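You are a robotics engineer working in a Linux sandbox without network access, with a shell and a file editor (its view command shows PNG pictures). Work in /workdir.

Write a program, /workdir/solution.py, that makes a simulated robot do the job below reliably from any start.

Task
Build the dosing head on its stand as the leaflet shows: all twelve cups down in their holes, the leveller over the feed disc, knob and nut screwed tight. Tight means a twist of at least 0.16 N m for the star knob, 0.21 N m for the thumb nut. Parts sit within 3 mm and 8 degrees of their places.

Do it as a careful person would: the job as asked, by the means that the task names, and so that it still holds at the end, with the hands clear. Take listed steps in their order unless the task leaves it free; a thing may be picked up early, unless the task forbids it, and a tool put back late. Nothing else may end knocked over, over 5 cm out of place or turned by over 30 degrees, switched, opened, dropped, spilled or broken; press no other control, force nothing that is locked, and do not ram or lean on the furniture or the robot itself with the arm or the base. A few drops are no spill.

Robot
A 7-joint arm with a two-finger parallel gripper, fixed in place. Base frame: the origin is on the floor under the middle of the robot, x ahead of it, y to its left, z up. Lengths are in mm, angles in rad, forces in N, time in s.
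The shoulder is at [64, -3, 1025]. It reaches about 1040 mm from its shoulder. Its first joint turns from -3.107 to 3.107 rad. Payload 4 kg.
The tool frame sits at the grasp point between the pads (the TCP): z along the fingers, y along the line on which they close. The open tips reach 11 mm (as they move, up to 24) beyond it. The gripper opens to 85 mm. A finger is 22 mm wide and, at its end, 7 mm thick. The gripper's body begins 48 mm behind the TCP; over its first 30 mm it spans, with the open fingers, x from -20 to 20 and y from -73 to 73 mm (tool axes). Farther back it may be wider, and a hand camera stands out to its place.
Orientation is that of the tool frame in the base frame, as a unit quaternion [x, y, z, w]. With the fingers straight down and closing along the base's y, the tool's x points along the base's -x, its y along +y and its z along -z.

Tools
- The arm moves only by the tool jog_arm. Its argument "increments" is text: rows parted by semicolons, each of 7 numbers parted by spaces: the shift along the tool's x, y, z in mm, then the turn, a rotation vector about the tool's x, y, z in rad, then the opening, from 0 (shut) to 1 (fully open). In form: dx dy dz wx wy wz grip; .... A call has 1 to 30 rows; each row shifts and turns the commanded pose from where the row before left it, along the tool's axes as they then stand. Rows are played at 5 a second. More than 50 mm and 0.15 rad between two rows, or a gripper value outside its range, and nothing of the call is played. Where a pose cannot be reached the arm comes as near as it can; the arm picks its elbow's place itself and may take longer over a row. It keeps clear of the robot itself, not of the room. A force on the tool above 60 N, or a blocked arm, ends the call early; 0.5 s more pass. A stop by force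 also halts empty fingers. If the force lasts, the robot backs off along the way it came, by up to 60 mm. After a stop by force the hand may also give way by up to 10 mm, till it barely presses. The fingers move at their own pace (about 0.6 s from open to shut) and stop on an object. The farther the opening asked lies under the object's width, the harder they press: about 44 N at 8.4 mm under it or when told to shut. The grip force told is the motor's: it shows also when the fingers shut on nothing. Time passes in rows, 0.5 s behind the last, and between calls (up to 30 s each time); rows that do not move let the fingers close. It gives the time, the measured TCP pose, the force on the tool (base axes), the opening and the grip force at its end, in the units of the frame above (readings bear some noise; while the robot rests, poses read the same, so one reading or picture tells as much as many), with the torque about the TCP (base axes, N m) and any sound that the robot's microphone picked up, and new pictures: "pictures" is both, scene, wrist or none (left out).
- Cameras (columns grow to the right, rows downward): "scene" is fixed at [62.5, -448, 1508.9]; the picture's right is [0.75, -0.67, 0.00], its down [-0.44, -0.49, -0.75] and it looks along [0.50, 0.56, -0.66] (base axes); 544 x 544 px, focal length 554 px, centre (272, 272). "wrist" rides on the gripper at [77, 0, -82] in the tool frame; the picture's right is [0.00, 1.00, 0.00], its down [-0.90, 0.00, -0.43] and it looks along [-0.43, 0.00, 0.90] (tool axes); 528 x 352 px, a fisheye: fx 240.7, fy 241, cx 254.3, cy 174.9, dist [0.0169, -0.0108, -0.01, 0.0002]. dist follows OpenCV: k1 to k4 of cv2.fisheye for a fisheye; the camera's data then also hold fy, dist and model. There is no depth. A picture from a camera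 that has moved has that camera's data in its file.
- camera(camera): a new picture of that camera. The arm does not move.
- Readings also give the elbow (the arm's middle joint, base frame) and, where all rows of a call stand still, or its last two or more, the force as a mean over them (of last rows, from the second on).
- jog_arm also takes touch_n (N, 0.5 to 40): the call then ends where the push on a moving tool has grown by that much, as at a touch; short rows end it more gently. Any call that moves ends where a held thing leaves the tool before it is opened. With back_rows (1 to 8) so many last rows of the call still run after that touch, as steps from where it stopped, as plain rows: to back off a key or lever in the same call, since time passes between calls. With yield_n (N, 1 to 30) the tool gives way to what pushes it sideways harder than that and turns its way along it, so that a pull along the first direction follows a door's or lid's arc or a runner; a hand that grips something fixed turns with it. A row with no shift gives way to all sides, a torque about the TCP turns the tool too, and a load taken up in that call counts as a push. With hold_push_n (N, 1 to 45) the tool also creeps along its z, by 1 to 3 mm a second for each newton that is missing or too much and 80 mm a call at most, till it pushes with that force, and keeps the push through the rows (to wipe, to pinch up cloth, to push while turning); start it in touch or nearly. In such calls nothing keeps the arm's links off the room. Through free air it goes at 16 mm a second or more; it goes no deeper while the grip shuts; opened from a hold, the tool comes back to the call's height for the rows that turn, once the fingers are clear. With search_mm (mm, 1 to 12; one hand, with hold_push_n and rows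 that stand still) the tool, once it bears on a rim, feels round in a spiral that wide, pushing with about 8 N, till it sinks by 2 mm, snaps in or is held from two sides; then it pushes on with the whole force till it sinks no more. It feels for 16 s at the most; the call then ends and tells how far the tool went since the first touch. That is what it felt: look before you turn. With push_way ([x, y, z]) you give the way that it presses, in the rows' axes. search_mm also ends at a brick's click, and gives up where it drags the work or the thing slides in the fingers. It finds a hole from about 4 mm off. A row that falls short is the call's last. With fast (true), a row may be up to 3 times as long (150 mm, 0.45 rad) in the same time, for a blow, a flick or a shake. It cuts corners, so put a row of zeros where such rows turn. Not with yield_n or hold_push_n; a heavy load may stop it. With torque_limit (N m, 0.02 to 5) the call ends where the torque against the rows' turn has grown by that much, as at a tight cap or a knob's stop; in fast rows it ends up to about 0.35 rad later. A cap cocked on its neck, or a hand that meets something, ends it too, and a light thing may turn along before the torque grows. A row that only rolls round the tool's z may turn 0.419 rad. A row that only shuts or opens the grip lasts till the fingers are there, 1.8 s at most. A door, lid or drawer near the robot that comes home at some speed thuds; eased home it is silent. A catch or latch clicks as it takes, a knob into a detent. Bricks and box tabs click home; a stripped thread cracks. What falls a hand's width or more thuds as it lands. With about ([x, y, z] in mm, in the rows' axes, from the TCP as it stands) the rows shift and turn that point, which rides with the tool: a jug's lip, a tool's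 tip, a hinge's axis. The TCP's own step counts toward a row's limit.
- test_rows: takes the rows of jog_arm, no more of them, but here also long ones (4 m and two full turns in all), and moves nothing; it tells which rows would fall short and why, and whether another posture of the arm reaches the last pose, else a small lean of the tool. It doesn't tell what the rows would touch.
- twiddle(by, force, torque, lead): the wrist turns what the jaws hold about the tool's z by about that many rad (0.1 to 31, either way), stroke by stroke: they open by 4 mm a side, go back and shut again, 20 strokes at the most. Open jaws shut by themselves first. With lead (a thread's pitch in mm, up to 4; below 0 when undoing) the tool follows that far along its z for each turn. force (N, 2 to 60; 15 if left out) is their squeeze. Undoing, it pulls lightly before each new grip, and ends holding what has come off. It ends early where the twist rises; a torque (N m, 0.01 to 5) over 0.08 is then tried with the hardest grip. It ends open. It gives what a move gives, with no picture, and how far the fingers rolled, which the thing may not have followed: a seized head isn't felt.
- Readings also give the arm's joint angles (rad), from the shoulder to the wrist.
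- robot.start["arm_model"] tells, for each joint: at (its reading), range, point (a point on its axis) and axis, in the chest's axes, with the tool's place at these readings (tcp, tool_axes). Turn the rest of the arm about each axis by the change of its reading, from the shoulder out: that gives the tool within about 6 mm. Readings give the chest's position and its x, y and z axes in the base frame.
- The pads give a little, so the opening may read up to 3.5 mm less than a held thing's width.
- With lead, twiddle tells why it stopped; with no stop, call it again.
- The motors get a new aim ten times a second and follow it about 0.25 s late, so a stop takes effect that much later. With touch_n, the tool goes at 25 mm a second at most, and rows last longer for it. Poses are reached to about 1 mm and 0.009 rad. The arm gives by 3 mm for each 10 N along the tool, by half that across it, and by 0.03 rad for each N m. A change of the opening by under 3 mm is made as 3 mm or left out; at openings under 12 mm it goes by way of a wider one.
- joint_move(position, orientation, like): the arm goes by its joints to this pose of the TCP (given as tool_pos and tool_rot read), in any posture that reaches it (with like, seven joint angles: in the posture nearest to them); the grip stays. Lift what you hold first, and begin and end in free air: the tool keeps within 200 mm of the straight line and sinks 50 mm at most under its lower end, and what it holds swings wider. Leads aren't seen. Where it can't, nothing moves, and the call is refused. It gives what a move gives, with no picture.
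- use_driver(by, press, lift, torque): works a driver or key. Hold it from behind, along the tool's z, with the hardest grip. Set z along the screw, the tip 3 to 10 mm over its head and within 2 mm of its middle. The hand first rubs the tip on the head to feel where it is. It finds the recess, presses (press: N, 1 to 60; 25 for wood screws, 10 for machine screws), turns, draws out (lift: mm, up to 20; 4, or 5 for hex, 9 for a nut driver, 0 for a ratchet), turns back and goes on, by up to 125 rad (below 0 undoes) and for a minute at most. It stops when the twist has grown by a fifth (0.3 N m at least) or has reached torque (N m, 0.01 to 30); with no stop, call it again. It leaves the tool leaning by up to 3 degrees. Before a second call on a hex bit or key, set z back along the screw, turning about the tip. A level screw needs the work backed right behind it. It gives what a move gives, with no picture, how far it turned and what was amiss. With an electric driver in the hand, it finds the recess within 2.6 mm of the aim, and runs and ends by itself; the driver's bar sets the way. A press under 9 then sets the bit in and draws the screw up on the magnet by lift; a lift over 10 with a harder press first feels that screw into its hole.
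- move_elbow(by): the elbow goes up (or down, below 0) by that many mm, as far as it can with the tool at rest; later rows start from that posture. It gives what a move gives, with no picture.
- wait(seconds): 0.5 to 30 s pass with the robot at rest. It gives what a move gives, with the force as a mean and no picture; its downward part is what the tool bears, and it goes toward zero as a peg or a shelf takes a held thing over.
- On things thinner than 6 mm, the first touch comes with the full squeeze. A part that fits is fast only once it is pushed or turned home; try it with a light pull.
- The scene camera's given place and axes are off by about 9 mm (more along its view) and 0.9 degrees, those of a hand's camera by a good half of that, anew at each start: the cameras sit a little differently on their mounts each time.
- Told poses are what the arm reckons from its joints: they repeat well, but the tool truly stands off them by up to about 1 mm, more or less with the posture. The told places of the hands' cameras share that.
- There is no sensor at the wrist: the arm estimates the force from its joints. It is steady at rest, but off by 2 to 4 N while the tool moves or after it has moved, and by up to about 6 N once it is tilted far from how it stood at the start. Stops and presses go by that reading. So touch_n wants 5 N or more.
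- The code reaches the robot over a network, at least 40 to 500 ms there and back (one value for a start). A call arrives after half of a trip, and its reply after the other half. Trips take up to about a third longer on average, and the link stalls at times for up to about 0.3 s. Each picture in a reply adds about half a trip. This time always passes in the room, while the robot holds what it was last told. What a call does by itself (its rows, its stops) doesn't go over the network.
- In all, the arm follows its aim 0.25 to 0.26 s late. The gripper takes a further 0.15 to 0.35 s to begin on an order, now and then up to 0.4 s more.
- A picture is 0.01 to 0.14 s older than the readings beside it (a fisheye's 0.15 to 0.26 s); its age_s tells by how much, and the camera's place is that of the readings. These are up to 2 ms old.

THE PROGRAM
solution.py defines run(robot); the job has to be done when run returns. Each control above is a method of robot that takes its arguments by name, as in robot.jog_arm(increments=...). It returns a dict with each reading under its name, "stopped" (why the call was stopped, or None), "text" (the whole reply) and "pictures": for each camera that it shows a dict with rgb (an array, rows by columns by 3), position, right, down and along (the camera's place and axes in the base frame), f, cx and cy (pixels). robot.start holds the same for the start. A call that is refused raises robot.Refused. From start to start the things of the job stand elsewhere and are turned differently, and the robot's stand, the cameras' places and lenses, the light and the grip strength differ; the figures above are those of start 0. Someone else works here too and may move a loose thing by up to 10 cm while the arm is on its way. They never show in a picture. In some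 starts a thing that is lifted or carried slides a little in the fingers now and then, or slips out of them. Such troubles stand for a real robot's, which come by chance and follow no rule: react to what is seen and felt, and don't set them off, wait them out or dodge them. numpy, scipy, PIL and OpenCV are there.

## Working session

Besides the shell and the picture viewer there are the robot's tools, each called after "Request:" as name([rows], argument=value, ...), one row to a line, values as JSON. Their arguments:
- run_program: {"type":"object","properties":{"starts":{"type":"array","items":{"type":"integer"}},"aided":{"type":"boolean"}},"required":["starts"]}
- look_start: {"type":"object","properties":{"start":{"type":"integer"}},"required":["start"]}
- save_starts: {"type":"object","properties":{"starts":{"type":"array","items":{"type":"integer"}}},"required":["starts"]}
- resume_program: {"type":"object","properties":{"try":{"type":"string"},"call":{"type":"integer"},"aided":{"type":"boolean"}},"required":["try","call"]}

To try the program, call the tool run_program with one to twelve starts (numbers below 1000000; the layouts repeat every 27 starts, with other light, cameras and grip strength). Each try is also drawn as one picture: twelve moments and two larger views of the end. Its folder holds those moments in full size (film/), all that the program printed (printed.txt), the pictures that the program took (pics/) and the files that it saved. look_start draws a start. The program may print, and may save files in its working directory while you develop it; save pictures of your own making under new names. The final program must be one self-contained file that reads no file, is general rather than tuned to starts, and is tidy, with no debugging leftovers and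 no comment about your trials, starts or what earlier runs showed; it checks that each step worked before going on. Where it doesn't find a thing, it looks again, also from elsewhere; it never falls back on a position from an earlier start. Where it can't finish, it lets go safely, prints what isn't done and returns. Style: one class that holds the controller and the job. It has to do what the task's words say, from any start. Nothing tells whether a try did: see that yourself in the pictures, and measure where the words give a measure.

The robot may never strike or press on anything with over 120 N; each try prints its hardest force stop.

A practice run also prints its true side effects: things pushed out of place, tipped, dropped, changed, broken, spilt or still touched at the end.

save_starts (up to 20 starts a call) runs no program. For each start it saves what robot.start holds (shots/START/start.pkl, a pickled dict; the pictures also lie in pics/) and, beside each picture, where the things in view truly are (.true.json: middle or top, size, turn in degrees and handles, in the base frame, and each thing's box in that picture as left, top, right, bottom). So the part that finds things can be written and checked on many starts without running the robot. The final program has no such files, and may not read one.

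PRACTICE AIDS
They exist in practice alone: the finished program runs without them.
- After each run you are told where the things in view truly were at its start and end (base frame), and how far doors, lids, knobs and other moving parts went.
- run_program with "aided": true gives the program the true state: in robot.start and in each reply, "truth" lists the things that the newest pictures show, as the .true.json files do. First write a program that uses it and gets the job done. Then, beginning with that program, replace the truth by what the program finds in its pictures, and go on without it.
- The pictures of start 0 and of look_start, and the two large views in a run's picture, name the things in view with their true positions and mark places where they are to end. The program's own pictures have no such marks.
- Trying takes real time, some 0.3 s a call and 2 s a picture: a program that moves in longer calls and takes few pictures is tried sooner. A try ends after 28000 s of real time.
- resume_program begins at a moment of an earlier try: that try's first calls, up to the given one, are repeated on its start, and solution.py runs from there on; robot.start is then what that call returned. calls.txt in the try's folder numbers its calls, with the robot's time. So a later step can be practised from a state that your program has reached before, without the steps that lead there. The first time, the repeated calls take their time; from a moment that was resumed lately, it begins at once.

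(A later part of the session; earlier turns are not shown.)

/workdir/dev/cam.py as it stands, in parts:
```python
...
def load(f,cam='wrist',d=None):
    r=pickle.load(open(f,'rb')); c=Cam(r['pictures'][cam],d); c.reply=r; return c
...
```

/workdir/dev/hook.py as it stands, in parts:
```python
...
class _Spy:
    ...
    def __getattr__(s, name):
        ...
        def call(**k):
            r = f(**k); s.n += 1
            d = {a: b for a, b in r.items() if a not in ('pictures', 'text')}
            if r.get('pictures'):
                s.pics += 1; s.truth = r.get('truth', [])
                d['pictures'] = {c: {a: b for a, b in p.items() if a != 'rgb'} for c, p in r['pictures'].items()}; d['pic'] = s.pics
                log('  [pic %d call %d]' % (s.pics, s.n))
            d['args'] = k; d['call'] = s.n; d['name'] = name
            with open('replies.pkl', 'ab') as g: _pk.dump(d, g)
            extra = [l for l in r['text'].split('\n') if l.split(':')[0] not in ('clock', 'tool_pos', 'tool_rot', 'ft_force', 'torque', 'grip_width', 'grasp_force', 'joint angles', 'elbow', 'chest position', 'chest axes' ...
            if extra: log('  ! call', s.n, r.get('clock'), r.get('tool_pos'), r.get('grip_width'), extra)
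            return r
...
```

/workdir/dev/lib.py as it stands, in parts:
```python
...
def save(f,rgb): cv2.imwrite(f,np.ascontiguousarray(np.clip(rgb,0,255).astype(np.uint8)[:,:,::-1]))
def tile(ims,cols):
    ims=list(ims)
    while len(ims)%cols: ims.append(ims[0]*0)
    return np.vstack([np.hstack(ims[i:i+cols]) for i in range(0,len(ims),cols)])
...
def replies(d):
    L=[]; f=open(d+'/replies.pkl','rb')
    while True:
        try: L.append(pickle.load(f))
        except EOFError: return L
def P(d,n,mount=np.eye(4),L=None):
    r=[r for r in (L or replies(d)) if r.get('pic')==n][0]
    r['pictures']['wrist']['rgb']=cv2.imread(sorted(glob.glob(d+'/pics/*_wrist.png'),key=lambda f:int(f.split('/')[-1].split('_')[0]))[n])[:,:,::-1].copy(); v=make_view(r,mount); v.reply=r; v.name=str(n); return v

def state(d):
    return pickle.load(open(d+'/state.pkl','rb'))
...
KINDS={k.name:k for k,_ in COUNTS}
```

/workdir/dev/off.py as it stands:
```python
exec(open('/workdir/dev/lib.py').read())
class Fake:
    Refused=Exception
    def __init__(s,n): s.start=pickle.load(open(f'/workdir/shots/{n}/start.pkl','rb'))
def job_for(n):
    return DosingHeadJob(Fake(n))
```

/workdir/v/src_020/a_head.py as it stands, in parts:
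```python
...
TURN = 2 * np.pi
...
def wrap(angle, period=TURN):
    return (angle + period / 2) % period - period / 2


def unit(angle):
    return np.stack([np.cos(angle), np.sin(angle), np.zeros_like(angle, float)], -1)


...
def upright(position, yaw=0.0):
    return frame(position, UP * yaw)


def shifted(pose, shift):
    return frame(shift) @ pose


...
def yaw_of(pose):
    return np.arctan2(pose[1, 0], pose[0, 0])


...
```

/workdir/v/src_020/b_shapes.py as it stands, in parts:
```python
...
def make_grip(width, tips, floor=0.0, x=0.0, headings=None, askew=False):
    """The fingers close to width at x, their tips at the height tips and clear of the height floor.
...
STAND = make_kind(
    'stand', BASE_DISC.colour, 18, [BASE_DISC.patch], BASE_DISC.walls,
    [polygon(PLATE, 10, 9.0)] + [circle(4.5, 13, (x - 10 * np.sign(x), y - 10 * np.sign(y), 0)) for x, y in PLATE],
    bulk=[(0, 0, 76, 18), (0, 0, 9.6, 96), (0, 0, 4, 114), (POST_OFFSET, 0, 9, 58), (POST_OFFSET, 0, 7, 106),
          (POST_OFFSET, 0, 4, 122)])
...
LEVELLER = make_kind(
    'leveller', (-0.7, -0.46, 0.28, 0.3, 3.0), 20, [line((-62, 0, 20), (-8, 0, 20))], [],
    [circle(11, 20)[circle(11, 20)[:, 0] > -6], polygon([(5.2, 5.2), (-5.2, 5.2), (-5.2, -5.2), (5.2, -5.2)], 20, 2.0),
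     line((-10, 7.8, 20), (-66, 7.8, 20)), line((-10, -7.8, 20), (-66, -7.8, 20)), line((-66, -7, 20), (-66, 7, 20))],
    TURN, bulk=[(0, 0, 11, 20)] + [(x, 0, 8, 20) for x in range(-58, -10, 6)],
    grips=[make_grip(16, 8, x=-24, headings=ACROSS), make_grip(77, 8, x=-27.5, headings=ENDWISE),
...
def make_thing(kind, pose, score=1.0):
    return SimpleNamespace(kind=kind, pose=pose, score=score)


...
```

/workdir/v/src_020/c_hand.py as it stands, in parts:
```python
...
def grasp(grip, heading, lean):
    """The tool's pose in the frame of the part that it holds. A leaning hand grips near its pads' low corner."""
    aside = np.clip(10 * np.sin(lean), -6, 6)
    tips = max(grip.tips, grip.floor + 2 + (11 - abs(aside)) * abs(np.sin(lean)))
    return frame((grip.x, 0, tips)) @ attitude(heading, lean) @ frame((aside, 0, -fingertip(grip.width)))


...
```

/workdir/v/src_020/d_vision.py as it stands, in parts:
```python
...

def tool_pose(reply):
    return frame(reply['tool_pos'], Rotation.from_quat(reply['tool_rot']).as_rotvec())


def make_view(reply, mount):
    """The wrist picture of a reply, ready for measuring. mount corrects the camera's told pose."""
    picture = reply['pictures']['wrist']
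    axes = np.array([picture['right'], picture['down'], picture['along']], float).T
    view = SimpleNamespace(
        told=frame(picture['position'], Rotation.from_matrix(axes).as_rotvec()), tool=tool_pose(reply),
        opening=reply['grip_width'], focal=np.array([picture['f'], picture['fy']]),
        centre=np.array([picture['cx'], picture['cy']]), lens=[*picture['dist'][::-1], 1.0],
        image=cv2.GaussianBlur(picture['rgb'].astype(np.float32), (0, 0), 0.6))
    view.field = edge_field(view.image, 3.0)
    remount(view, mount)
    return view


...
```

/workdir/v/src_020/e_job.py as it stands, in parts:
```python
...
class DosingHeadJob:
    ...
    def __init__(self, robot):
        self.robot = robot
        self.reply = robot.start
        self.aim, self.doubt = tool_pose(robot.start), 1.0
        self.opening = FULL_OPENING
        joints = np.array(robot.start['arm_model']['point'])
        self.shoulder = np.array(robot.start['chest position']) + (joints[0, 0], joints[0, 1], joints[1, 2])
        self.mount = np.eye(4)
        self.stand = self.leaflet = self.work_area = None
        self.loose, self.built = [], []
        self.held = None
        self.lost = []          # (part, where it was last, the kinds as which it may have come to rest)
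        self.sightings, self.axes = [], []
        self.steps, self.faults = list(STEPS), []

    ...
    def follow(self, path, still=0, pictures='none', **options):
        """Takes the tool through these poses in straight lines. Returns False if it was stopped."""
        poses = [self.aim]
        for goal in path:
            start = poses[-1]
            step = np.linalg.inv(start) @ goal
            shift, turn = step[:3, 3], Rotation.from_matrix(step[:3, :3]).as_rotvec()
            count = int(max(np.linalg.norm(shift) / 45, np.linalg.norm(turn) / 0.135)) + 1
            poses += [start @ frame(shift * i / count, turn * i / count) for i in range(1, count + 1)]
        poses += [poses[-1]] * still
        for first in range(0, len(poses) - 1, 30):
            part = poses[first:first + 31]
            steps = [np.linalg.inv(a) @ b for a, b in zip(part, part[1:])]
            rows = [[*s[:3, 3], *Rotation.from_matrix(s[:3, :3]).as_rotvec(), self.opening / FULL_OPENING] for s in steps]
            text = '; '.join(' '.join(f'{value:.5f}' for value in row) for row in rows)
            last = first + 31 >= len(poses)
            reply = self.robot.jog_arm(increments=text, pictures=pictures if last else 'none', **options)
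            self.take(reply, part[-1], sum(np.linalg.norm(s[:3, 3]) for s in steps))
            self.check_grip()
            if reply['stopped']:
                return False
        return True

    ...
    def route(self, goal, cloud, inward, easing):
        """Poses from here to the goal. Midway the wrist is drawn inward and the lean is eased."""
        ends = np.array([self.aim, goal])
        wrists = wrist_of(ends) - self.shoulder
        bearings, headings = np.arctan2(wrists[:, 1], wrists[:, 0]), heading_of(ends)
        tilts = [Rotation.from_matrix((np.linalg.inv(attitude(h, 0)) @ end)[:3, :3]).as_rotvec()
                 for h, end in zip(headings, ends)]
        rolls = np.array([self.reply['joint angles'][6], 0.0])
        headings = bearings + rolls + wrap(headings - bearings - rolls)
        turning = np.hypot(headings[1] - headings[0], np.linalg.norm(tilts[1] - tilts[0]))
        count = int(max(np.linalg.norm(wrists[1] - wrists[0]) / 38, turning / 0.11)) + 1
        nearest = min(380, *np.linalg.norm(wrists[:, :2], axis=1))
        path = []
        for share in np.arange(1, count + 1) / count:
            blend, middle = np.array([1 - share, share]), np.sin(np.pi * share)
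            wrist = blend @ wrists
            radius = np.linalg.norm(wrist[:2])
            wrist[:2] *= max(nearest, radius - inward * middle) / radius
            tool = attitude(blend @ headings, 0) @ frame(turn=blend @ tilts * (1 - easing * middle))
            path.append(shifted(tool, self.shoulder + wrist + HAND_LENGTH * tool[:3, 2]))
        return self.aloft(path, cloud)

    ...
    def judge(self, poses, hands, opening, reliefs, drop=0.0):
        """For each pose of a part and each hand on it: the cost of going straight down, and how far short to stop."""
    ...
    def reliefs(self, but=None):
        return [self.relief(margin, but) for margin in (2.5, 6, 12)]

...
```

```bash
cd /workdir; cat runs/020_start10/log.txt | head -30; python3 - <<'EOF'
exec(open('dev/lib.py').read())
L=replies('runs/020_start10')
s=pickle.load(open('shots/10/start.pkl','rb')); print(s['tool_pos'],s['joint angles'],s['chest position'])
for r in L: print(r['call'],r['clock'],r['tool_pos'],r['joint angles'],r['stopped'],len(r['args']['increments'].split(';')))
print(L[0]['args']['increments'])
EOF
```

```text
  ! call 1 4.2 [249.6, 320.6, 990.5] 85.1 ['out of reach, approached as far as the arm can: row 15 (row 15: joint 1 at its end (1 is at the shoulder); short by 5.0 mm and 0.017 rad)']
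  ! call 2 5.3 [248.7, 321.8, 990.5] 85.1 ['out of reach, approached as far as the arm can: row 1 (row 1: joint 1 at its end (1 is at the shoulder); short by 21.0 mm and 0.105 rad)']
SETBACK the arm did not arrive (None)
  ! call 3 6.3 [248.8, 321.7, 990.4] 85.1 ['out of reach, approached as far as the arm can: row 1 (row 1: joint 1 at its end (1 is at the shoulder); short by 16.0 mm and 0.087 rad)']
  ! call 4 7.4 [247.4, 322.4, 990.6] 85.1 ['out of reach, approached as far as the arm can: row 1 (row 1: joint 1 at its end (1 is at the shoulder); short by 20.0 mm and 0.105 rad)']
SETBACK the arm did not arrive (None)
  ! call 5 8.4 [248.8, 322.9, 992.8] 85.1 ['out of reach, approached as far as the arm can: row 1 (row 1: joint 1 at its end (1 is at the shoulder); short by 2.0 mm and 0.07 rad)']
  ! call 6 9.5 [249.4, 322.3, 995.6] 85.1 ['out of reach, approached as far as the arm can: row 1 (row 1: joint 1 at its end (1 is at the shoulder); short by 2.0 mm and 0.052 rad)']
SETBACK the arm did not arrive (None)
  ! call 7 10.5 [251.3, 321.6, 998.0] 85.1 ['out of reach, approached as far as the arm can: row 1 (row 1: joint 1 at its end (1 is at the shoulder); short by 1.0 mm and 0.052 rad)']
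  ! call 8 11.7 [252.0, 320.1, 1000.6] 85.1 ['out of reach, approached as far as the arm can: row 1 (row 1: joint 1 at its end (1 is at the shoulder); short by 2.0 mm and 0.052 rad)']
SETBACK the arm did not arrive (None)
END cpu 0 left 20
[430.2, -17.5, 1073.5] [2.054, -0.635, 1.412, 1.639, 0.628, 1.609, 2.489] [0.1, 0.1, 1024.8]
1 4.2 [249.6, 320.6, 990.5] [3.058, -0.552, 1.604, 1.895, 0.583, 1.196, -0.091] None 18
2 5.3 [248.7, 321.8, 990.5] [3.061, -0.557, 1.592, 1.901, 0.599, 1.196, -0.119] None 3
3 6.3 [248.8, 321.7, 990.4] [3.061, -0.524, 1.627, 1.901, 0.564, 1.173, -0.087] None 4
4 7.4 [247.4, 322.4, 990.6] [3.063, -0.55, 1.595, 1.902, 0.593, 1.19, -0.134] None 3
5 8.4 [248.8, 322.9, 992.8] [3.063, -0.553, 1.59, 1.897, 0.597, 1.199, -0.169] None 5
6 9.5 [249.4, 322.3, 995.6] [3.058, -0.555, 1.574, 1.892, 0.604, 1.211, -0.236] None 4
7 10.5 [251.3, 321.6, 998.0] [3.061, -0.468, 1.674, 1.881, 0.506, 1.168, -0.166] None 4
8 11.7 [252.0, 320.1, 1000.6] [3.058, -0.559, 1.569, 1.873, 0.602, 1.244, -0.33] None 3
15.32145 19.22973 5.63089 -0.00009 0.00566 0.10764 1.00000; 9.51173 19.19592 5.68649 -0.00070 0.00566 0.10764 1.00000; 8.11556 20.62085 5.71763 -0.00131 0.00566 0.10764 1.00000; 12.05521 20.72297 5.81318 -0.00192 0.00566 0.10763 1.00000; 16.17842 19.92112 5.95736 -0.00253 0.00566 0.10761 1.00000; 20.23221 18.10217 6.14666 -0.00314 0.00566 0.10760 1.00000; 23.90540 15.23600 6.36997 -0.00375 0.00566 0.10758 1.00000; 26.86258 11.40615 6.60820 -0.00436 0.00566 0.10756 1.00000; 28.79529 6.82371 6.83580 -0.00497 0.00566 0.10753 1.00000; 29.48004 1.81408 7.02442 -0.00558 0.00566 0.10750 1.00000; 28.82639 -3.22598 7.14785 -0.00619 0.00566 0.10747 1.00000; 26.89817 -7.89218 7.18713 -0.00679 0.00566 0.10743 1.00000; 23.89999 -11.83919 7.13405 -0.00740 0.00566 0.10739 1.00000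; 20.13365 -14.83025 6.99198 -0.00801 0.00566 0.10735 1.00000; 15.94006 -16.75781 6.77416 -0.00862 0.00566 0.10730 1.00000; 11.64423 -17.63510 6.50028 -0.00923 0.00566 0.10725 1.00000; 7.51627 -17.56749 6.19254 -0.00984 0.00566 0.10719 1.00000; 3.75255 -16.71616 5.87233 -0.01044 0.00566 0.10714 1.00000
```

```bash
cd /workdir; grep -v '^  \[pic' runs/020_start12/log.txt | cut -c1-230 | awk '/STEP cup disc/{f=1} f' | head -150
```

```text
STEP cup disc 112.5
plan cup disc 10.6 (0.39, 32, 12)
seen [('cup disc', [691.0, 502.1], 1.66), ('wide cup', [638.1, 632.6], 0.54), ('wide cup', [522.9, 626.2], 0.45), ('wide cup', [543.2, 598.2], 0.45)]
sure cup disc 0.91
close [-0.25 -0.27] 0.91 [ 0.74 -2.8   1.92]
grasp [-4.8   0.65 24.14] [-4.88  0.42 24.11] [0.94] 31.7
release [665.  259.7 774. ] 7.4 0.0
  ! call 59 132.0 [687.3, 497.7, 895.8] 0.0 ['stopped in row 4: the held thing left the tool; the commanded pose is now the measured one']
SETBACK the cup disc slipped out of the fingers
seen [('cup disc', [688.4, 503.5], 1.83), ('wide cup', [631.0, 663.9], 0.85), ('wide cup', [526.1, 486.7], 0.74), ('wide cup', [522.3, 626.3], 0.62), ('wide cup', [541.0, 598.4], 0.45)]
plan cup disc 10.5 (0.39, 32, 12)
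seen [('cup disc', [688.3, 503.3], 1.65), ('wide cup', [630.9, 663.6], 0.59), ('wide cup', [539.3, 598.5], 0.49)]
sure cup disc 0.92
close [ 0.05 -0.18] 0.92 [ 0.74 -2.8   1.92]
grasp [-4.5   0.07 23.58] [-3.65  0.23 23.93] [0.94] 31.7
release [665.  259.7 774. ] 8.4 0.0
hold [0.89] 0.9 [ 0.2  -0.05  0.44] 0.91 [ 0.38 -0.07  0.62] [0.01 0.01] true-believed [ 0.2  0.5 -0.3] tilt 0 0.53 
entry [ 0.26 -0.31 83.16]
lowered 0.1 0.0
proud [ 0.  0. -1.  0.] 0.89 0.89 true-believed [-0.   0.3  0. ] tilt 0
disc [665.16 259.86] 30.5 [0.9]
STEP wide cup 167.6
plan wide cup 9.8 (0.64, 38, 17)
seen [('wide cup', [631.3, 663.6], 0.88)]
sure wide cup 0.78
close [ 0.56 -0.83] 0.78 [ 0.41 -2.97  1.94]
grasp [-5.67  0.2  22.82] [-5.95  0.4  22.58] [0.72] 38.0
release [613.2 259.4 759. ] 4.2 9.9
  ! call 87 186.8 [627.8, 654.0, 890.6] 0.0 ['stopped in row 4: the held thing left the tool; the commanded pose is now the measured one']
SETBACK the wide cup slipped out of the fingers
strays [(621, 850, 0.4, 0.44), (801, 846, 0.35, 0.27), (579, 688, 0.31, 0.92), (709, 912, 0.26, 0.08), (673, 850, 0.25, 0.06), (445, 846, 0.24, 0.03)]
recognise [('upturned wide cup', [569.0, 688.0], 0.71), ('wide cup', [571.0, 685.0], 0.68), ('toppled wide cup', [572.0, 687.0], 0.49), ('toppled wide cup', [791.0, 857.0], 0.19)] true-believed [-0.5 -1.   0.2] tilt 180
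seen [('wide cup', [522.4, 626.5], 0.8), ('wide cup', [455.4, 685.7], 0.74), ('wide cup', [570.4, 684.8], 0.65)]
forget wide cup [541. 598.]
plan upturned wide cup 4.5 (0.78, 32, 13)
seen [('narrow cup', [570.2, 685.8], 0.68)]
sure upturned wide cup 0.73
close [-0.04 -2.  ] 0.73 [ 0.41 -2.97  1.94]
grasp [-5.96 -0.35 23.27] [-6.01 -0.02 23.22] [0.61] 31.7
release [464.1 337.  759. ] 0.2 0.0
hold [0.64] 0.66 [ 0.15 -0.42 -0.46] 0.8 [ 1.54 -4.72 -0.76] [-0.4  0.9] true-believed [-0.1  0.6 -0.9] tilt 84 1.99 
strays [(266, 338, 0.85, 0.84), (226, 262, 0.71, 0.78), (486, 364, 0.64, 0.94), (328, 264, 0.51, 0.49), (348, 298, 0.5, 0.47), (368, 204, 0.43, 0.46)]
recognise [('toppled wide cup', [485.0, 365.0], 0.52), ('upturned wide cup', [482.0, 366.0], 0.3), ('wide cup', [485.0, 368.0], 0.3), ('toppled wide cup', [473.0, 348.0], 0.21)] true-believed [-0.8  0.1  0.5] tilt 81
seen [('wide cup', [526.6, 486.5], 0.85), ('dose spacer', [457.2, 120.1], 0.81), ('wide cup', [534.0, 290.1], 0.79), ('wide cup', [507.3, 201.5], 0.72), ('thumb nut', [544.7, 361.5], 0.64), ('post sleeve', [475.5, 531.9], 0.51)]
plan toppled wide cup 4.6 (0.56, 35, 9.5)
seen [('narrow cup', [522.5, 474.5], 0.69), ('wide cup', [533.9, 290.2], 0.67)]
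sure toppled wide cup 0.62
close [-1.14 -0.59] 0.62 [ 0.41 -2.97  1.94]
grasp [-5.51 -0.2  22.74] [-5.37  0.01 22.84] [0.69] 37.6
release [465.6 333.6 751.8] 0.2 0.0
hold [0.77] 0.73 [ 0.1  -0.23  0.37] 0.49 [-0.11  0.11  3.61] [-0.41  0.91] true-believed [ 0.3 -0.5 -0.4] tilt 2 1.99 
strays [(269, 337, 0.85, 0.85), (227, 259, 0.73, 0.8), (325, 259, 0.51, 0.49), (351, 299, 0.48, 0.44), (367, 199, 0.45, 0.47), (263, 161, 0.35, 0.29)]
recognise [('upturned wide cup', [458.0, 345.0], 0.44), ('wide cup', [461.0, 344.0], 0.44), ('toppled wide cup', [456.0, 345.0], 0.34), ('toppled wide cup', [259.0, 327.0], 0.17)] true-believed [1.  3.9 0.2] tilt 0
seen [('wide cup', [526.3, 486.7], 0.86), ('dose spacer', [458.8, 119.7], 0.81), ('wide cup', [534.0, 290.4], 0.8), ('wide cup', [459.0, 349.5], 0.78), ('wide cup', [507.7, 201.8], 0.73), ('thumb nut', [544.9, 361.6], 0.63), ('pos
plan upturned wide cup 4.4 (0.78, 32, 13)
seen [('thumb nut', [545.6, 361.9], 0.85), ('wide cup', [526.6, 487.2], 0.83), ('wide cup', [459.8, 349.5], 0.83), ('wide cup', [507.9, 202.0], 0.77), ('wide cup', [534.1, 290.5], 0.71)]
sure upturned wide cup 0.61
close [0.07 1.9 ] 0.61 [ 0.41 -2.97  1.94]
forget upturned wide cup [458. 347.]
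strays [(260, 344, 0.85, 0.84), (224, 270, 0.7, 0.77), (320, 270, 0.55, 0.52), (366, 206, 0.44, 0.48), (260, 168, 0.34, 0.29), (382, 146, 0.31, 0.51)]
recognise [('wide cup', [459.0, 348.0], 0.76), ('wide cup', [458.0, 347.0], 0.68), ('toppled wide cup', [458.0, 347.0], 0.48), ('toppled wide cup', [458.0, 347.0], 0.42)] true-believed [-0.6 -1.   0.2] tilt 0
seen [('wide cup', [526.3, 486.6], 0.82), ('wide cup', [533.8, 290.4], 0.8), ('wide cup', [458.3, 347.0], 0.8), ('wide cup', [507.7, 201.8], 0.75), ('dose spacer', [458.9, 119.9], 0.69), ('thumb nut', [544.9, 361.6], 0.61), ('post
plan wide cup 9.1 (0.39, 38, 17)
seen [('wide cup', [454.9, 686.2], 0.71)]
sure wide cup 0.83
close [ 0.17 -0.28] 0.83 [ 0.4  -3.02  1.95]
grasp [-3.95 -0.17 23.09] [-3.83 -0.29 23.15] [0.7] 37.6
release [613.2 259.4 759. ] 3.6 8.7
hold [0.87] 0.88 [ 0.02 -0.04 -0.72] 0.89 [-0.29 -0.18 -0.62] [ 0.02 -0.  ] true-believed [ 0.3 -0.2  1.4] tilt 0 -0.13 
disc [665.41 259.95] 30.5 [0.91]
entry [-0.12  0.68 26.18]
lowered 8.6 8.7
proud [0. 0. 0. 0.] 0.94 0.94 true-believed [-0.4  0.5 -0.8] tilt 1
STEP wide cup 401.2
plan wide cup 9.6 (0.39, 38, 17)
seen [('wide cup', [522.7, 626.7], 0.73), ('post sleeve', [475.2, 530.9], 0.7), ('leveller', [517.7, 839.3], 0.48)]
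sure wide cup 0.82
close [-0.06 -0.34] 0.82 [ 0.44 -3.09  1.95]
grasp [-4.1   0.07 22.92] [-4.18 -0.35 22.89] [0.63] 36.7
release [639.  304.7 759. ] 4.1 8.9
hold [0.8] 0.79 [ 0.01 -0.01 -0.36] 0.8 [ 1.5  -1.83  3.25] [-0.02  0.05] true-believed [0.1 0.1 0.4] tilt 0 -0.92 
disc [665.62 259.91] 29.9 [0.91]
entry [ 0.34  0.26 26.41]
lowered 8.6 8.9
proud [0. 0. 0. 0.] 0.93 0.93 true-believed [0.3 0.  0.2] tilt 1
STEP wide cup 435.7
plan wide cup 5.5 (0.0, 38, 17)
seen [('post sleeve', [475.4, 531.5], 0.83), ('thumb nut', [545.1, 361.8], 0.76), ('wide cup', [526.4, 486.8], 0.7)]
sure wide cup 0.66
close [-0.42 -0.16] 0.66 [ 0.48 -3.1   1.95]
grasp [ 0.21 -0.49 22.5 ] [ 0.5  -0.11 22.5 ] [0.71] 36.7
release [639.6 214.9 759. ] 2.9 6.5
hold [0.71] 0.74 [0.01 0.01 0.57] 0.8 [ 0.05 -3.27 -2.22] [-0.    0.04] true-believed [ 0.1 -0.3 -0. ] tilt 0 1.57 
disc [665.64 259.95] 30.1 [0.83]
entry [ 0.18  0.25 26.67]
lowered 7.2 6.5
proud [-1.  0. -1.  0.] 0.81 0.81 true-believed [-1.7  0.1  0.2] tilt 1
STEP wide cup 470.1
plan wide cup 7.0 (0.0, 38, 17)
seen [('thumb nut', [545.0, 361.3], 0.87), ('wide cup', [508.3, 201.8], 0.79), ('wide cup', [534.3, 290.4], 0.78), ('narrow cup', [544.3, 131.2], 0.6)]
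sure wide cup 0.73
close [-0.18 -0.2 ] 0.73 [ 0.51 -3.1   1.95]
grasp [-0.1  -0.29 22.3 ] [-0.36  0.14 22.3 ] [0.69] 36.7
release [691.7 215.  759. ] 4.9 11.0
hold [0.78] 0.77 [ 0.01  0.01 -0.29] 0.81 [-0.04 -1.95 -1.45] [0.   0.04] true-believed [ 0.2 -0.1  0.9] tilt 0 1.57 
disc [665.35 260.13] 30.0 [0.83]
entry [ 0.71  0.28 26.31]
lowered 10.9 11.0
proud [0. 0. 0. 0.] 0.88 0.88 true-believed [ 0.7 -0.1  0.2] tilt 0
STEP wide cup 504.6
plan wide cup 7.6 (0.1, 38, 17)
seen [('thumb nut', [544.8, 361.6], 0.85), ('wide cup', [458.4, 347.2], 0.73)]
sure wide cup 0.75
close [-0.04 -0.13] 0.75 [ 0.51 -3.11  1.95]
grasp [-0.9   0.74 22.61] [-1.12 -0.03 22.59] [0.62] 37.6
release [691.4 305.1 759. ] 3.2 7.5
hold [0.78] 0.78 [-0.01 -0.02 -0.12] 0.79 [-1.32 -1.1  -1.64] [0.02 0.01] true-believed [-0.2 -0.4  0.2] tilt 1 0.65 
disc [665.36 260.01] 30.0 [0.75]
entry [ 0.29  0.24 26.19]
lowered 7.4 7.5
proud [ 0.  0. -1.  0.] 0.89 0.89 true-believed [-0.3 -0.1  0.2] tilt 0
STEP wide cup 534.9
plan wide cup 9.6 (0.1, 38, 17)
seen [('narrow cup', [544.0, 131.5], 0.87), ('dose spacer', [458.9, 120.1], 0.77), ('wide cup', [507.5, 201.7], 0.72)]
sure wide cup 0.75
close [ 0.02 -0.17] 0.75 [ 0.44 -3.17  1.96]
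grasp [-1.12 -0.04 22.61] [-1.14 -0.12 22.61] [0.7] 37.6
release [717.4 260.  759. ] 5.0 11.9
  ! call 244 552.6 [506.0, 201.3, 907.3] 0.0 ['stopped in row 4: the held thing left the tool; the commanded pose is now the measured one']
SETBACK the wide cup slipped out of the fingers
strays [(320, 255, 0.82, 0.82), (246, 185, 0.8, 0.81), (374, 91, 0.41, 0.48), (380, 225, 0.39, 0.43), (352, 163, 0.37, 0.45), (266, 91, 0.3, 0.15)]
recognise [('upturned wide cup', [562.0, 212.0], 0.59), ('wide cup', [564.0, 210.0], 0.54), ('toppled wide cup', [565.0, 210.0], 0.41), ('toppled wide cup', [371.0, 84.0], 0.24)] true-believed [-0.3 -0.8  0.2] tilt 180
seen [('narrow cup', [543.9, 131.3], 0.93), ('dose spacer', [458.9, 120.1], 0.87), ('narrow cup', [460.4, 3.1], 0.72), ('wide cup', [563.3, 209.8], 0.54), ('star knob', [716.3, 65.0], 0.54), ('narrow cup', [538.9, -1.6], 0.47), ('
plan upturned wide cup 5.6 (0.89, 32, 13)
seen [('wide cup', [559.1, 209.2], 0.58)]
sure upturned wide cup 0.64
close [ 0.29 -0.07] 0.64 [ 0.44 -3.17  1.96]
grasp [-5.93  0.02 23.27] [-5.96  0.15 23.21] [0.43] 31.1
release [488.1 243.4 759. ] 0.1 0.0
  ! call 259 597.7 [461.4, 435.5, 922.9] 18.4 ['heard: thud', 'stopped in row 14: the held thing left the tool; the commanded pose is now the measured one']
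SETBACK the wide cup slipped out of the fingers
  ! call 260 599.1 [476.1, 453.2, 940.3] 84.8 ['heard: thud, thud']
strays [(245, 391, 0.85, 0.86), (223, 307, 0.84, 0.87), (339, 377, 0.51, 0.48), (331, 343, 0.51, 0.49), (369, 267, 0.42, 0.54), (321, 213, 0.38, 0.29)]
recognise [('toppled wide cup', [366.0, 260.0], 0.2), ('toppled wide cup', [243.0, 393.0], 0.17), ('toppled wide cup', [217.0, 312.0], 0.17), ('toppled wide cup', [367.0, 451.0], 0.15)] true-believed [245.6  -1.   15.5] tilt 0
seen [('thumb nut', [544.8, 361.8], 0.81), ('post sleeve', [475.6, 531.6], 0.66)]
seen [('feed disc', [803.8, -122.2], 1.83), ('narrow cup', [543.8, 131.6], 0.94), ('narrow cup', [538.7, -156.4], 0.94), ('narrow cup', [460.7, 3.5], 0.93), ('narrow cup', [606.8, -43.8], 0.92), ('narrow cup', [635.7, -135.2], 0.9
strays [(116, 284, 0.93, 0.93), (156, -112, 0.89, 0.87), (216, -242, 0.89, 0.88), (970, 132, 0.81, 0.85), (156, 210, 0.8, 0.89), (6, 204, 0.79, 0.83)]
recognise [('toppled wide cup', [979.0, 135.0], 0.22), ('toppled wide cup', [542.0, 139.0], 0.2), ('toppled wide cup', [156.0, -104.0], 0.2), ('toppled wide cup', [151.0, 205.0], 0.2)] true-believed [-288.1   80.    15.5] tilt 0
seen [('feed disc', [803.9, -122.3], 1.81), ('narrow cup', [543.7, 131.4], 0.94), ('narrow cup', [606.7, -43.8], 0.94), ('narrow cup', [538.7, -156.2], 0.94), ('narrow cup', [460.5, 3.7], 0.93), ('narrow cup', [539.0, -1.5], 0.92)
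strays [(64, 290, 0.93, 0.93), (256, -208, 0.86, 0.84), (158, -110, 0.82, 0.83), (900, 130, 0.82, 0.85), (374, -528, 0.8, 0.89), (146, 216, 0.8, 0.89)]
```

```bash
cd /workdir; awk '/STEP leveller/{f=1} f' runs/020_start24/log.txt | cut -c1-230 | head -24; echo; awk '/STEP thumb nut/{f=1} f' runs/020_start8/log.txt | cut -c1-230 | head -40; python3 - <<'EOF'
import pickle,glob,numpy as np
np.set_printoptions(suppress=True,precision=2,linewidth=200)
for n in list(range(29))+[54]:
    s=pickle.load(open(f'shots/{n}/start.pkl','rb')); print(n,s['tool_pos'],s['joint angles'])
print(s['arm_model']['range'])
EOF
```

```text
STEP leveller 901.2
plan leveller 100.0 None
plan leveller 24.2 (0.72, 22, 8)
  [pic 108 call 364]
seen [('leveller', [943.1, 225.2], 0.8)]
  [pic 109 call 366]
sure leveller 0.91
close [ 0.39 -0.02] 0.91 [-3.85  4.44  2.53]
  [pic 110 call 369]
grasp [-6.02 -0.43 24.04] [-7.4   0.09 22.63] [0.19] 17.9
release [424.2 473.8 740. ] 0.4 0.0
  ! call 371 924.9 [829.6, 313.8, 905.2] 0.0 ['stopped in row 4: the held thing left the tool; the commanded pose is now the measured one']
SETBACK the leveller slipped out of the fingers
  [pic 111 call 373]
  [pic 112 call 375]
  [pic 113 call 377]
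strays [(917, 277, 0.68, 0.75), (1015, 117, 0.05, 0.02)]
recognise [('leveller', [903.0, 242.0], 0.45), ('upturned leveller', [910.0, 242.0], 0.34), ('toppled leveller', [923.0, 288.0], 0.3), ('toppled leveller', [924.0, 290.0], 0.26)] 
seen [('thumb nut', [868.1, 96.5], 0.79), ('leveller', [920.9, 286.4], 0.73)]
plan leveller 100.0 None
plan leveller 24.1 (0.72, 22, 8)
  [pic 114 call 379]
seen [('leveller', [920.4, 286.8], 0.77)]
forget leveller [903. 242.]

STEP thumb nut 914.8
plan thumb nut 0.7 (0.0, 29.2, 5)
  [pic 115 call 388]
seen [('thumb nut', [412.6, 125.1], 0.81)]
  [pic 116 call 390]
sure thumb nut 0.67
close [ 0.49 -0.12] 0.67 [ 0.3   1.79 -7.97]
  [pic 117 call 393]
grasp [ 0.17  0.07 23.5 ] [-0.35 -0.29 23.5 ] [0.65] 27.6
release [564.6 163.7 844. ] 0.0 0.0
  [pic 118 call 397]
hold [0.57] 0.57 [0.   0.03 0.04] 0.83 [0.68 1.15 0.44] [-0.06 -0.06]  0.79 MOVED
SETBACK the thumb nut has shifted in the fingers
release [381.1 458.8 740. ] 0.0 0.0
  [pic 119 call 399]
hold [0.83] 0.83 [-0.    0.01 -0.06] 0.85 [1.16 2.05 2.19] [-0.01 -0.03]  0.96 
  [pic 120 call 404]
  [pic 121 call 406]
  [pic 122 call 408]
strays [(381, 456, 0.63, 0.72), (231, 280, 0.25, 0.01), (191, 408, 0.25, 0.01), (153, 312, 0.25, 0.02), (265, 438, 0.24, 0.01), (263, 226, 0.21, 0.01)]
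recognise [('thumb nut', [380.0, 458.0], 0.86), ('thumb nut', [380.0, 458.0], 0.81), ('upturned thumb nut', [380.0, 458.0], 0.58), ('upturned thumb nut', [379.0, 458.0], 0.55)] 
seen [('thumb nut', [380.1, 457.7], 0.84)]
plan thumb nut 0.3 (0.0, 29.2, 5)
  [pic 123 call 410]
seen [('thumb nut', [380.2, 457.8], 0.81)]
  [pic 124 call 412]
sure thumb nut 0.74
close [ 0.36 -0.14] 0.74 [ 0.29  1.8  -7.98]
  [pic 125 call 415]
grasp [ 0.05  0.36 23.3 ] [-0.12 -0.23 23.3 ] [0.71] 27.9
release [564.6 163.7 844. ] 0.3 0.0
  [pic 126 call 419]
hold [0.69] 0.71 [-0.02  0.    0.44] 0.8 [-0.15  1.14  0.67] [-0.01 -0.09]  1.45 
entry [-0.17 -0.55 21.34]
lowered 9.7 0.0
twiddle [565.0, 163.3, 879.5] 17.104 None
twiddle [564.3, 163.3, 876.5] 15.708 None
twiddle [564.1, 163.8, 875.8] 4.957 the twist at the wrist rose to the torque asked for
twiddle [563.9, 164.2, 875.8] 0.017 the twist at the wrist rose to the torque asked for
  [pic 127 call 429]
0 [322.3, 327.4, 1059.4] [0.895, 0.267, 0.003, 1.501, -0.002, 1.374, 2.251]
1 [250.6, 280.7, 1110.9] [0.969, 0.061, -0.002, 1.587, 0.0, 1.494, 2.171]
2 [447.6, 97.5, 1074.1] [-0.609, 0.607, -1.497, 1.496, 0.606, 1.588, 2.283]
3 [336.7, 266.4, 1047.1] [0.665, 0.197, -0.12, 1.635, 0.024, 1.311, 2.353]
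4 [454.4, 20.7, 1093.3] [-0.813, 0.595, -1.527, 1.457, 0.595, 1.642, 2.482]
5 [234.2, 294.4, 1133.6] [1.0, 0.066, -0.037, 1.51, 0.002, 1.566, 2.105]
6 [290.8, 239.0, 1131.6] [0.789, 0.042, -0.01, 1.541, 0.0, 1.557, 2.344]
7 [366.2, 276.1, 1140.3] [0.668, 0.239, -0.086, 1.283, 0.019, 1.62, 2.391]
8 [181.9, 422.1, 1067.7] [1.286, 0.311, 0.0, 1.412, 0.0, 1.417, 1.855]
9 [369.6, 273.9, 1038.2] [0.585, 0.274, -0.182, 1.569, 0.051, 1.304, 2.368]
10 [430.2, -17.5, 1073.5] [2.054, -0.635, 1.412, 1.639, 0.628, 1.609, 2.489]
11 [345.5, 149.2, 1131.0] [0.236, 0.026, -0.248, 1.562, 0.007, 1.555, 2.656]
12 [204.0, 398.8, 1055.5] [1.211, 0.281, -0.016, 1.496, 0.005, 1.365, 1.916]
13 [427.5, -62.7, 1068.7] [-2.37, -0.642, -1.415, 1.592, -0.637, 1.646, -2.204]
14 [367.8, 276.4, 1113.5] [0.721, 0.239, -0.012, 1.365, 0.003, 1.538, 2.409]
15 [397.0, 233.0, 1101.6] [0.286, 0.258, -0.422, 1.405, 0.103, 1.499, 2.436]
16 [371.8, 270.0, 1088.2] [0.548, 0.251, -0.216, 1.438, 0.054, 1.459, 2.377]
17 [425.8, -175.8, 1092.4] [0.031, 0.241, 0.637, 1.471, -0.143, 1.475, -2.538]
18 [453.2, -77.2, 1053.6] [0.332, 0.253, 0.689, 1.592, -0.166, 1.356, -2.765]
19 [482.4, 15.4, 1073.6] [-0.742, 0.606, -1.389, 1.426, 0.595, 1.587, 2.543]
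20 [511.5, -184.0, 1044.8] [-0.031, 0.466, 0.59, 1.319, -0.255, 1.431, -2.536]
21 [490.7, -160.0, 1066.9] [0.091, 0.401, 0.693, 1.363, -0.253, 1.468, -2.553]
22 [459.3, -29.9, 1080.7] [0.88, 0.586, 1.642, 1.534, -0.586, 1.639, -2.412]
23 [439.9, 108.4, 1058.6] [-0.321, 0.3, -0.801, 1.559, 0.22, 1.375, 2.642]
24 [244.8, 408.9, 1060.1] [1.119, 0.337, -0.035, 1.401, 0.012, 1.403, 1.986]
25 [297.8, 350.4, 1095.7] [1.018, 0.264, 0.063, 1.391, -0.017, 1.489, 2.187]
26 [389.7, 177.2, 1138.7] [0.168, 0.164, -0.394, 1.395, 0.063, 1.595, 2.585]
27 [334.3, 315.6, 1079.9] [0.791, 0.258, -0.086, 1.449, 0.024, 1.435, 2.265]
28 [447.3, 249.2, 1116.6] [0.389, 0.372, -0.29, 1.185, 0.105, 1.597, 2.485]
54 [235.9, 351.8, 1098.9] [1.065, 0.194, -0.049, 1.47, 0.009, 1.478, 2.028]
[[-3.05433, 3.05433], [-2.19911, 2.19911], [-3.05433, 3.05433], [0.03491, 2.53073], [-3.05433, 3.05433], [-2.04204, 2.04204], [-3.05433, 3.05433]]
```

```bash
cd /workdir; awk '/STEP leveller/{f=1} f' runs/020_start24/log.txt | cut -c1-200 | sed -n 24,36p; python3 - <<'EOF'
exec(open('dev/lib.py').read())
d='runs/020_start24'; L=replies(d)
for r in L[362:372]: print(r['call'],r['clock'],r['tool_pos'],r['grip_width'],r['ft_force'],r['stopped'],len(r['args']['increments'].split(';')))
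save('/tmp/a.png',tile([cv2.resize(P(d,n,L=L).image,None,fx=1.4,fy=1.4) for n in (108,109,110,114)],2))
EOF
```

```text
forget leveller [903. 242.]
plan leveller 100.0 None
plan leveller 100.0 None
SETBACK the leveller cannot be gripped where it is
plan leveller 100.0 None
plan leveller 100.0 None
SETBACK the leveller cannot be gripped where it is
plan leveller 100.0 None
plan leveller 100.0 None
SETBACK the leveller cannot be gripped where it is
plan leveller 100.0 None
plan leveller 100.0 None
SETBACK the leveller cannot be gripped where it is
363 908.5 [933.1, 218.9, 891.9] 85.1 [3.1, 2.0, 0.3] None 12
364 909.6 [933.1, 218.6, 892.3] 85.1 [3.1, 1.4, 0.0] None 2
365 915.5 [931.6, 219.4, 795.3] 85.1 [4.2, 0.5, 2.5] None 3
366 916.6 [931.5, 219.5, 795.1] 85.1 [4.3, 0.5, 2.5] None 2
367 917.7 [932.3, 218.2, 791.5] 85.1 [5.1, 0.3, 2.2] None 1
368 919.3 [932.0, 218.7, 769.1] 85.1 [4.0, 2.8, 0.8] None 1
369 921.4 [932.3, 218.5, 769.1] 17.9 [4.2, 1.8, -0.2] None 3
370 923.3 [932.5, 219.4, 905.1] 17.9 [4.4, 1.3, 0.3] None 4
371 924.9 [829.6, 313.8, 905.2] 0.0 [3.4, 1.7, 0.4] stopped in row 4: the held thing left the tool; the commanded pose is now the measured one 14
372 926.9 [802.8, 303.4, 913.8] 85.1 [3.6, 2.9, -0.6] None 5
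```

View /tmp/a.png

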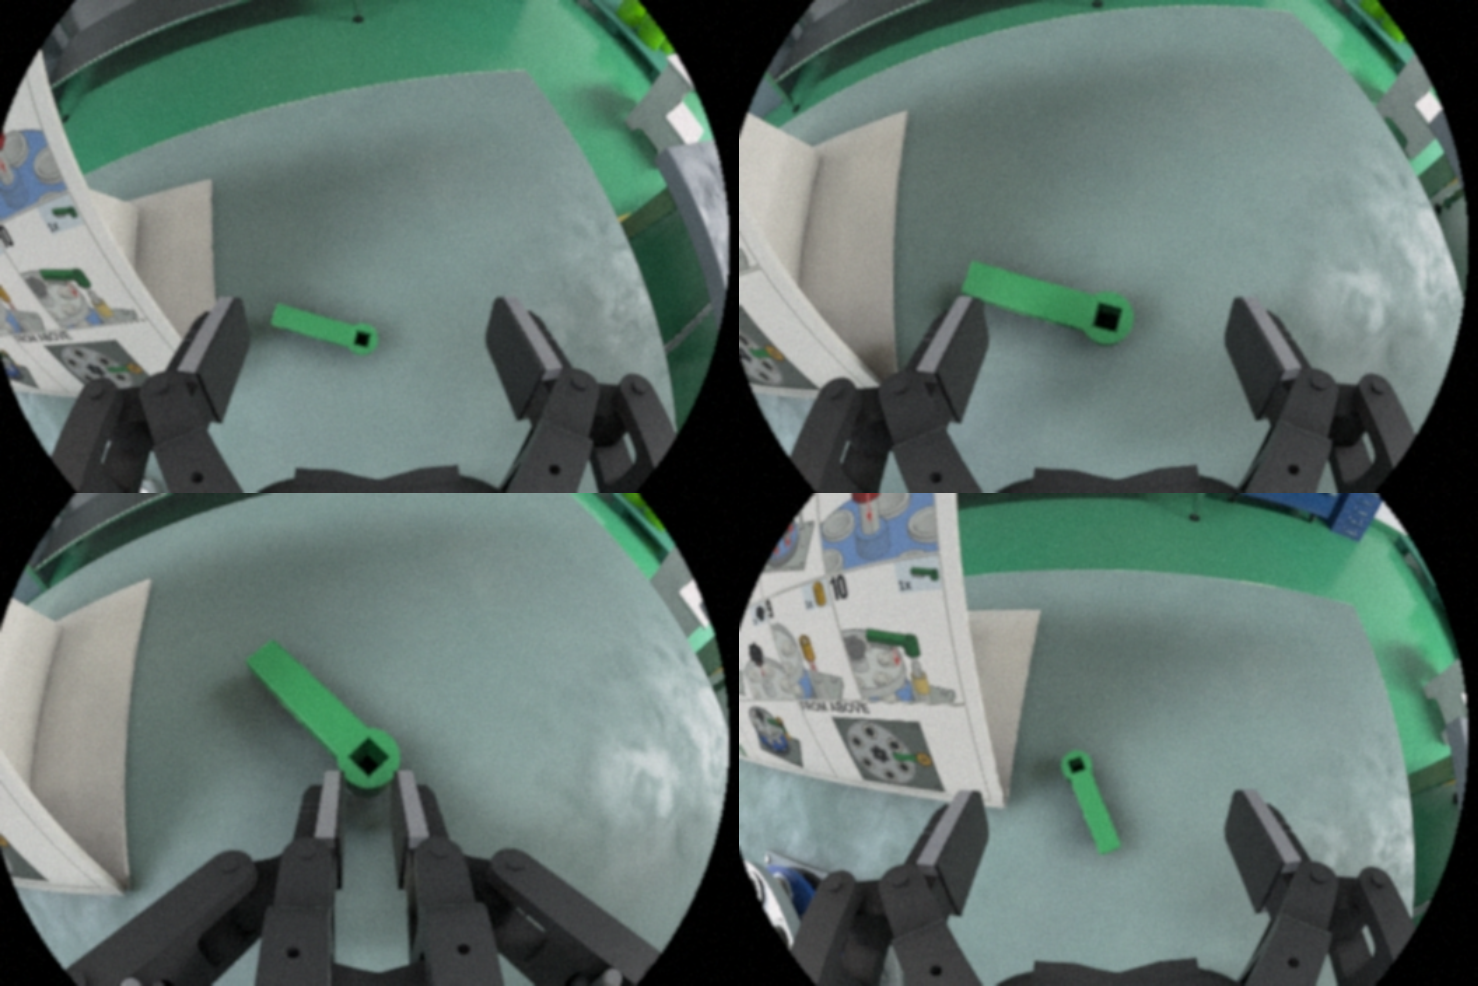

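```bash
cd /workdir; cat > /tmp/k.py <<'EOF'
exec(open('/workdir/dev/off.py').read())
S=state('runs/020_start24'); S0=pickle.load(open('runs/020_start24/snaps.pkl','rb'))[0]
job=job_for(24)
job.mount=S['mount']; job.stand=make_thing(STAND,S['stand']); job.leaflet=S['leaflet']; job.work_area=S['work_area']
job.built=[make_thing(KINDS[n],p,s) for n,p,s in S['built']]
print('leaflet',job.leaflet[:2,3],np.degrees(yaw_of(job.leaflet)))
p0=[p for n,p,s in S0['loose'] if n=='leveller'][0]; p1=[p for n,p,s in S['loose'] if n=='leveller'][0]
others=[make_thing(KINDS[n],p,s) for n,p,s in S['loose'] if n!='leveller']
for p in (p0,p1,shifted(p0@upright((0,0,0),-0.55),8*unit(0.5))):
    print(p[:2,3],np.degrees(yaw_of(p)))
    t=make_thing(LEVELLER,p); job.loose=others+[t]; R=job.reliefs()
    for x in (0,-14,-27.5,-40):
      for op in (85,70,55,40):
        g=make_grip(16,8,x=x,askew=True); best=[]
        for lean in np.arange(0.5,1.15,0.1):
            H=np.arange(48)*TURN/48; hands=np.array([grasp(g,h,lean) for h in H])
            c=job.judge([p],hands,op,R)[0]
            best+=[(round(c[i],1),round(lean,1),int(np.degrees(wrap(H[i],np.pi)))) for i in np.flatnonzero(c<100)]
        if best: print('  x',x,'op',op,len(best),[tuple(map(float,b)) for b in sorted(best)[:2]],'least skew',tuple(map(float,min(best,key=lambda b:abs(b[2])))))
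EOF
time python3 /tmp/k.py
```

```text
leaflet [718.86 453.81] 41.27057794653414
[944.26 225.84] -75.21024860099216
  x 0 op 85 15 [(0.2, 0.8, -75.0), (0.3, 1.0, -60.0)] least skew (2.1, 1.0, -52.0)
  x 0 op 70 11 [(0.3, 1.0, -60.0), (0.8, 0.9, -60.0)] least skew (2.1, 1.0, -52.0)
  x 0 op 55 5 [(1.6, 1.1, -52.0), (1.9, 1.0, -60.0)] least skew (2.8, 1.0, -52.0)
  x -14 op 85 14 [(0.3, 0.8, -75.0), (0.4, 1.0, -60.0)] least skew (1.7, 1.0, -52.0)
  x -14 op 70 11 [(0.4, 1.0, -60.0), (0.5, 0.9, -60.0)] least skew (1.7, 1.0, -52.0)
  x -14 op 55 5 [(6.1, 1.1, -52.0), (6.6, 1.0, -52.0)] least skew (6.6, 1.0, -52.0)
  x -27.5 op 85 13 [(1.3, 0.9, -60.0), (1.5, 0.8, -67.0)] least skew (3.4, 0.9, -52.0)
[920.42 286.83] 68.16249191955004
  x -14 op 55 4 [(8.1, 1.1, -7.0), (8.9, 1.1, -15.0)] least skew (9.1, 1.0, -7.0)
  x -14 op 40 4 [(6.1, 0.8, -22.0), (7.4, 1.0, -7.0)] least skew (7.4, 1.0, -7.0)
  x -27.5 op 85 6 [(1.6, 1.1, -7.0), (1.8, 1.0, -15.0)] least skew (2.1, 1.0, -7.0)
  x -27.5 op 70 7 [(3.0, 1.1, -7.0), (3.7, 1.0, -7.0)] least skew (3.7, 1.0, -7.0)
  x -27.5 op 55 18 [(1.8, 1.1, -7.0), (2.3, 1.0, -7.0)] least skew (2.3, 1.0, -7.0)
  x -27.5 op 40 9 [(3.7, 0.9, -15.0), (4.5, 0.8, -15.0)] least skew (4.8, 1.0, -7.0)
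  x -40 op 85 16 [(0.2, 0.9, -15.0), (0.2, 1.0, -15.0)] least skew (2.5, 0.9, -7.0)
  x -40 op 70 23 [(0.2, 1.0, -15.0), (0.3, 0.9, -15.0)] least skew (2.5, 0.9, -7.0)
  x -40 op 55 25 [(0.1, 0.8, -22.0), (0.2, 0.9, -15.0)] least skew (2.5, 0.9, -7.0)
  x -40 op 40 16 [(3.6, 0.9, -15.0), (3.7, 1.0, -15.0)] least skew (4.8, 0.9, -7.0)
[951.28 229.67] -106.72292733318744
  x 0 op 85 19 [(0.3, 0.8, -45.0), (0.4, 1.0, -29.0)] least skew (2.3, 1.0, -22.0)
  x 0 op 70 20 [(0.3, 0.8, -45.0), (0.4, 1.0, -29.0)] least skew (2.3, 1.0, -22.0)
  x 0 op 55 13 [(0.4, 1.0, -29.0), (0.5, 0.9, -37.0)] least skew (2.3, 1.0, -22.0)
  x 0 op 40 9 [(4.0, 1.0, -29.0), (4.6, 0.9, -29.0)] least skew (5.7, 1.0, -22.0)
  x -14 op 85 13 [(0.4, 0.9, -37.0), (0.5, 1.0, -29.0)] least skew (2.9, 1.0, -22.0)
  x -14 op 70 13 [(0.4, 0.9, -37.0), (0.5, 1.0, -29.0)] least skew (2.9, 1.0, -22.0)
  x -14 op 55 12 [(2.3, 1.0, -29.0), (2.5, 0.9, -37.0)] least skew (3.3, 1.0, -22.0)
  x -14 op 40 2 [(8.5, 1.1, -22.0), (9.2, 1.0, -22.0)] least skew (9.2, 1.0, -22.0)
  x -27.5 op 85 9 [(0.7, 1.0, -29.0), (1.9, 0.9, -29.0)] least skew (2.5, 1.1, -22.0)
  x -27.5 op 70 9 [(1.2, 1.0, -29.0), (1.7, 0.9, -37.0)] least skew (2.5, 1.1, -22.0)
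  x -27.5 op 55 4 [(4.4, 1.0, -29.0), (4.8, 1.1, -22.0)] least skew (4.8, 1.1, -22.0)
  x -40 op 85 3 [(6.1, 1.0, -29.0), (6.9, 1.1, -29.0)] least skew (7.6, 0.9, -29.0)
  x -40 op 70 4 [(1.7, 1.0, -29.0), (2.9, 0.9, -29.0)] least skew (2.9, 0.9, -29.0)
  x -40 op 55 1 [(4.5, 0.9, -29.0)] least skew (4.5, 0.9, -29.0)
real	0m2.618s
user	0m2.322s
sys	0m0.211s
```

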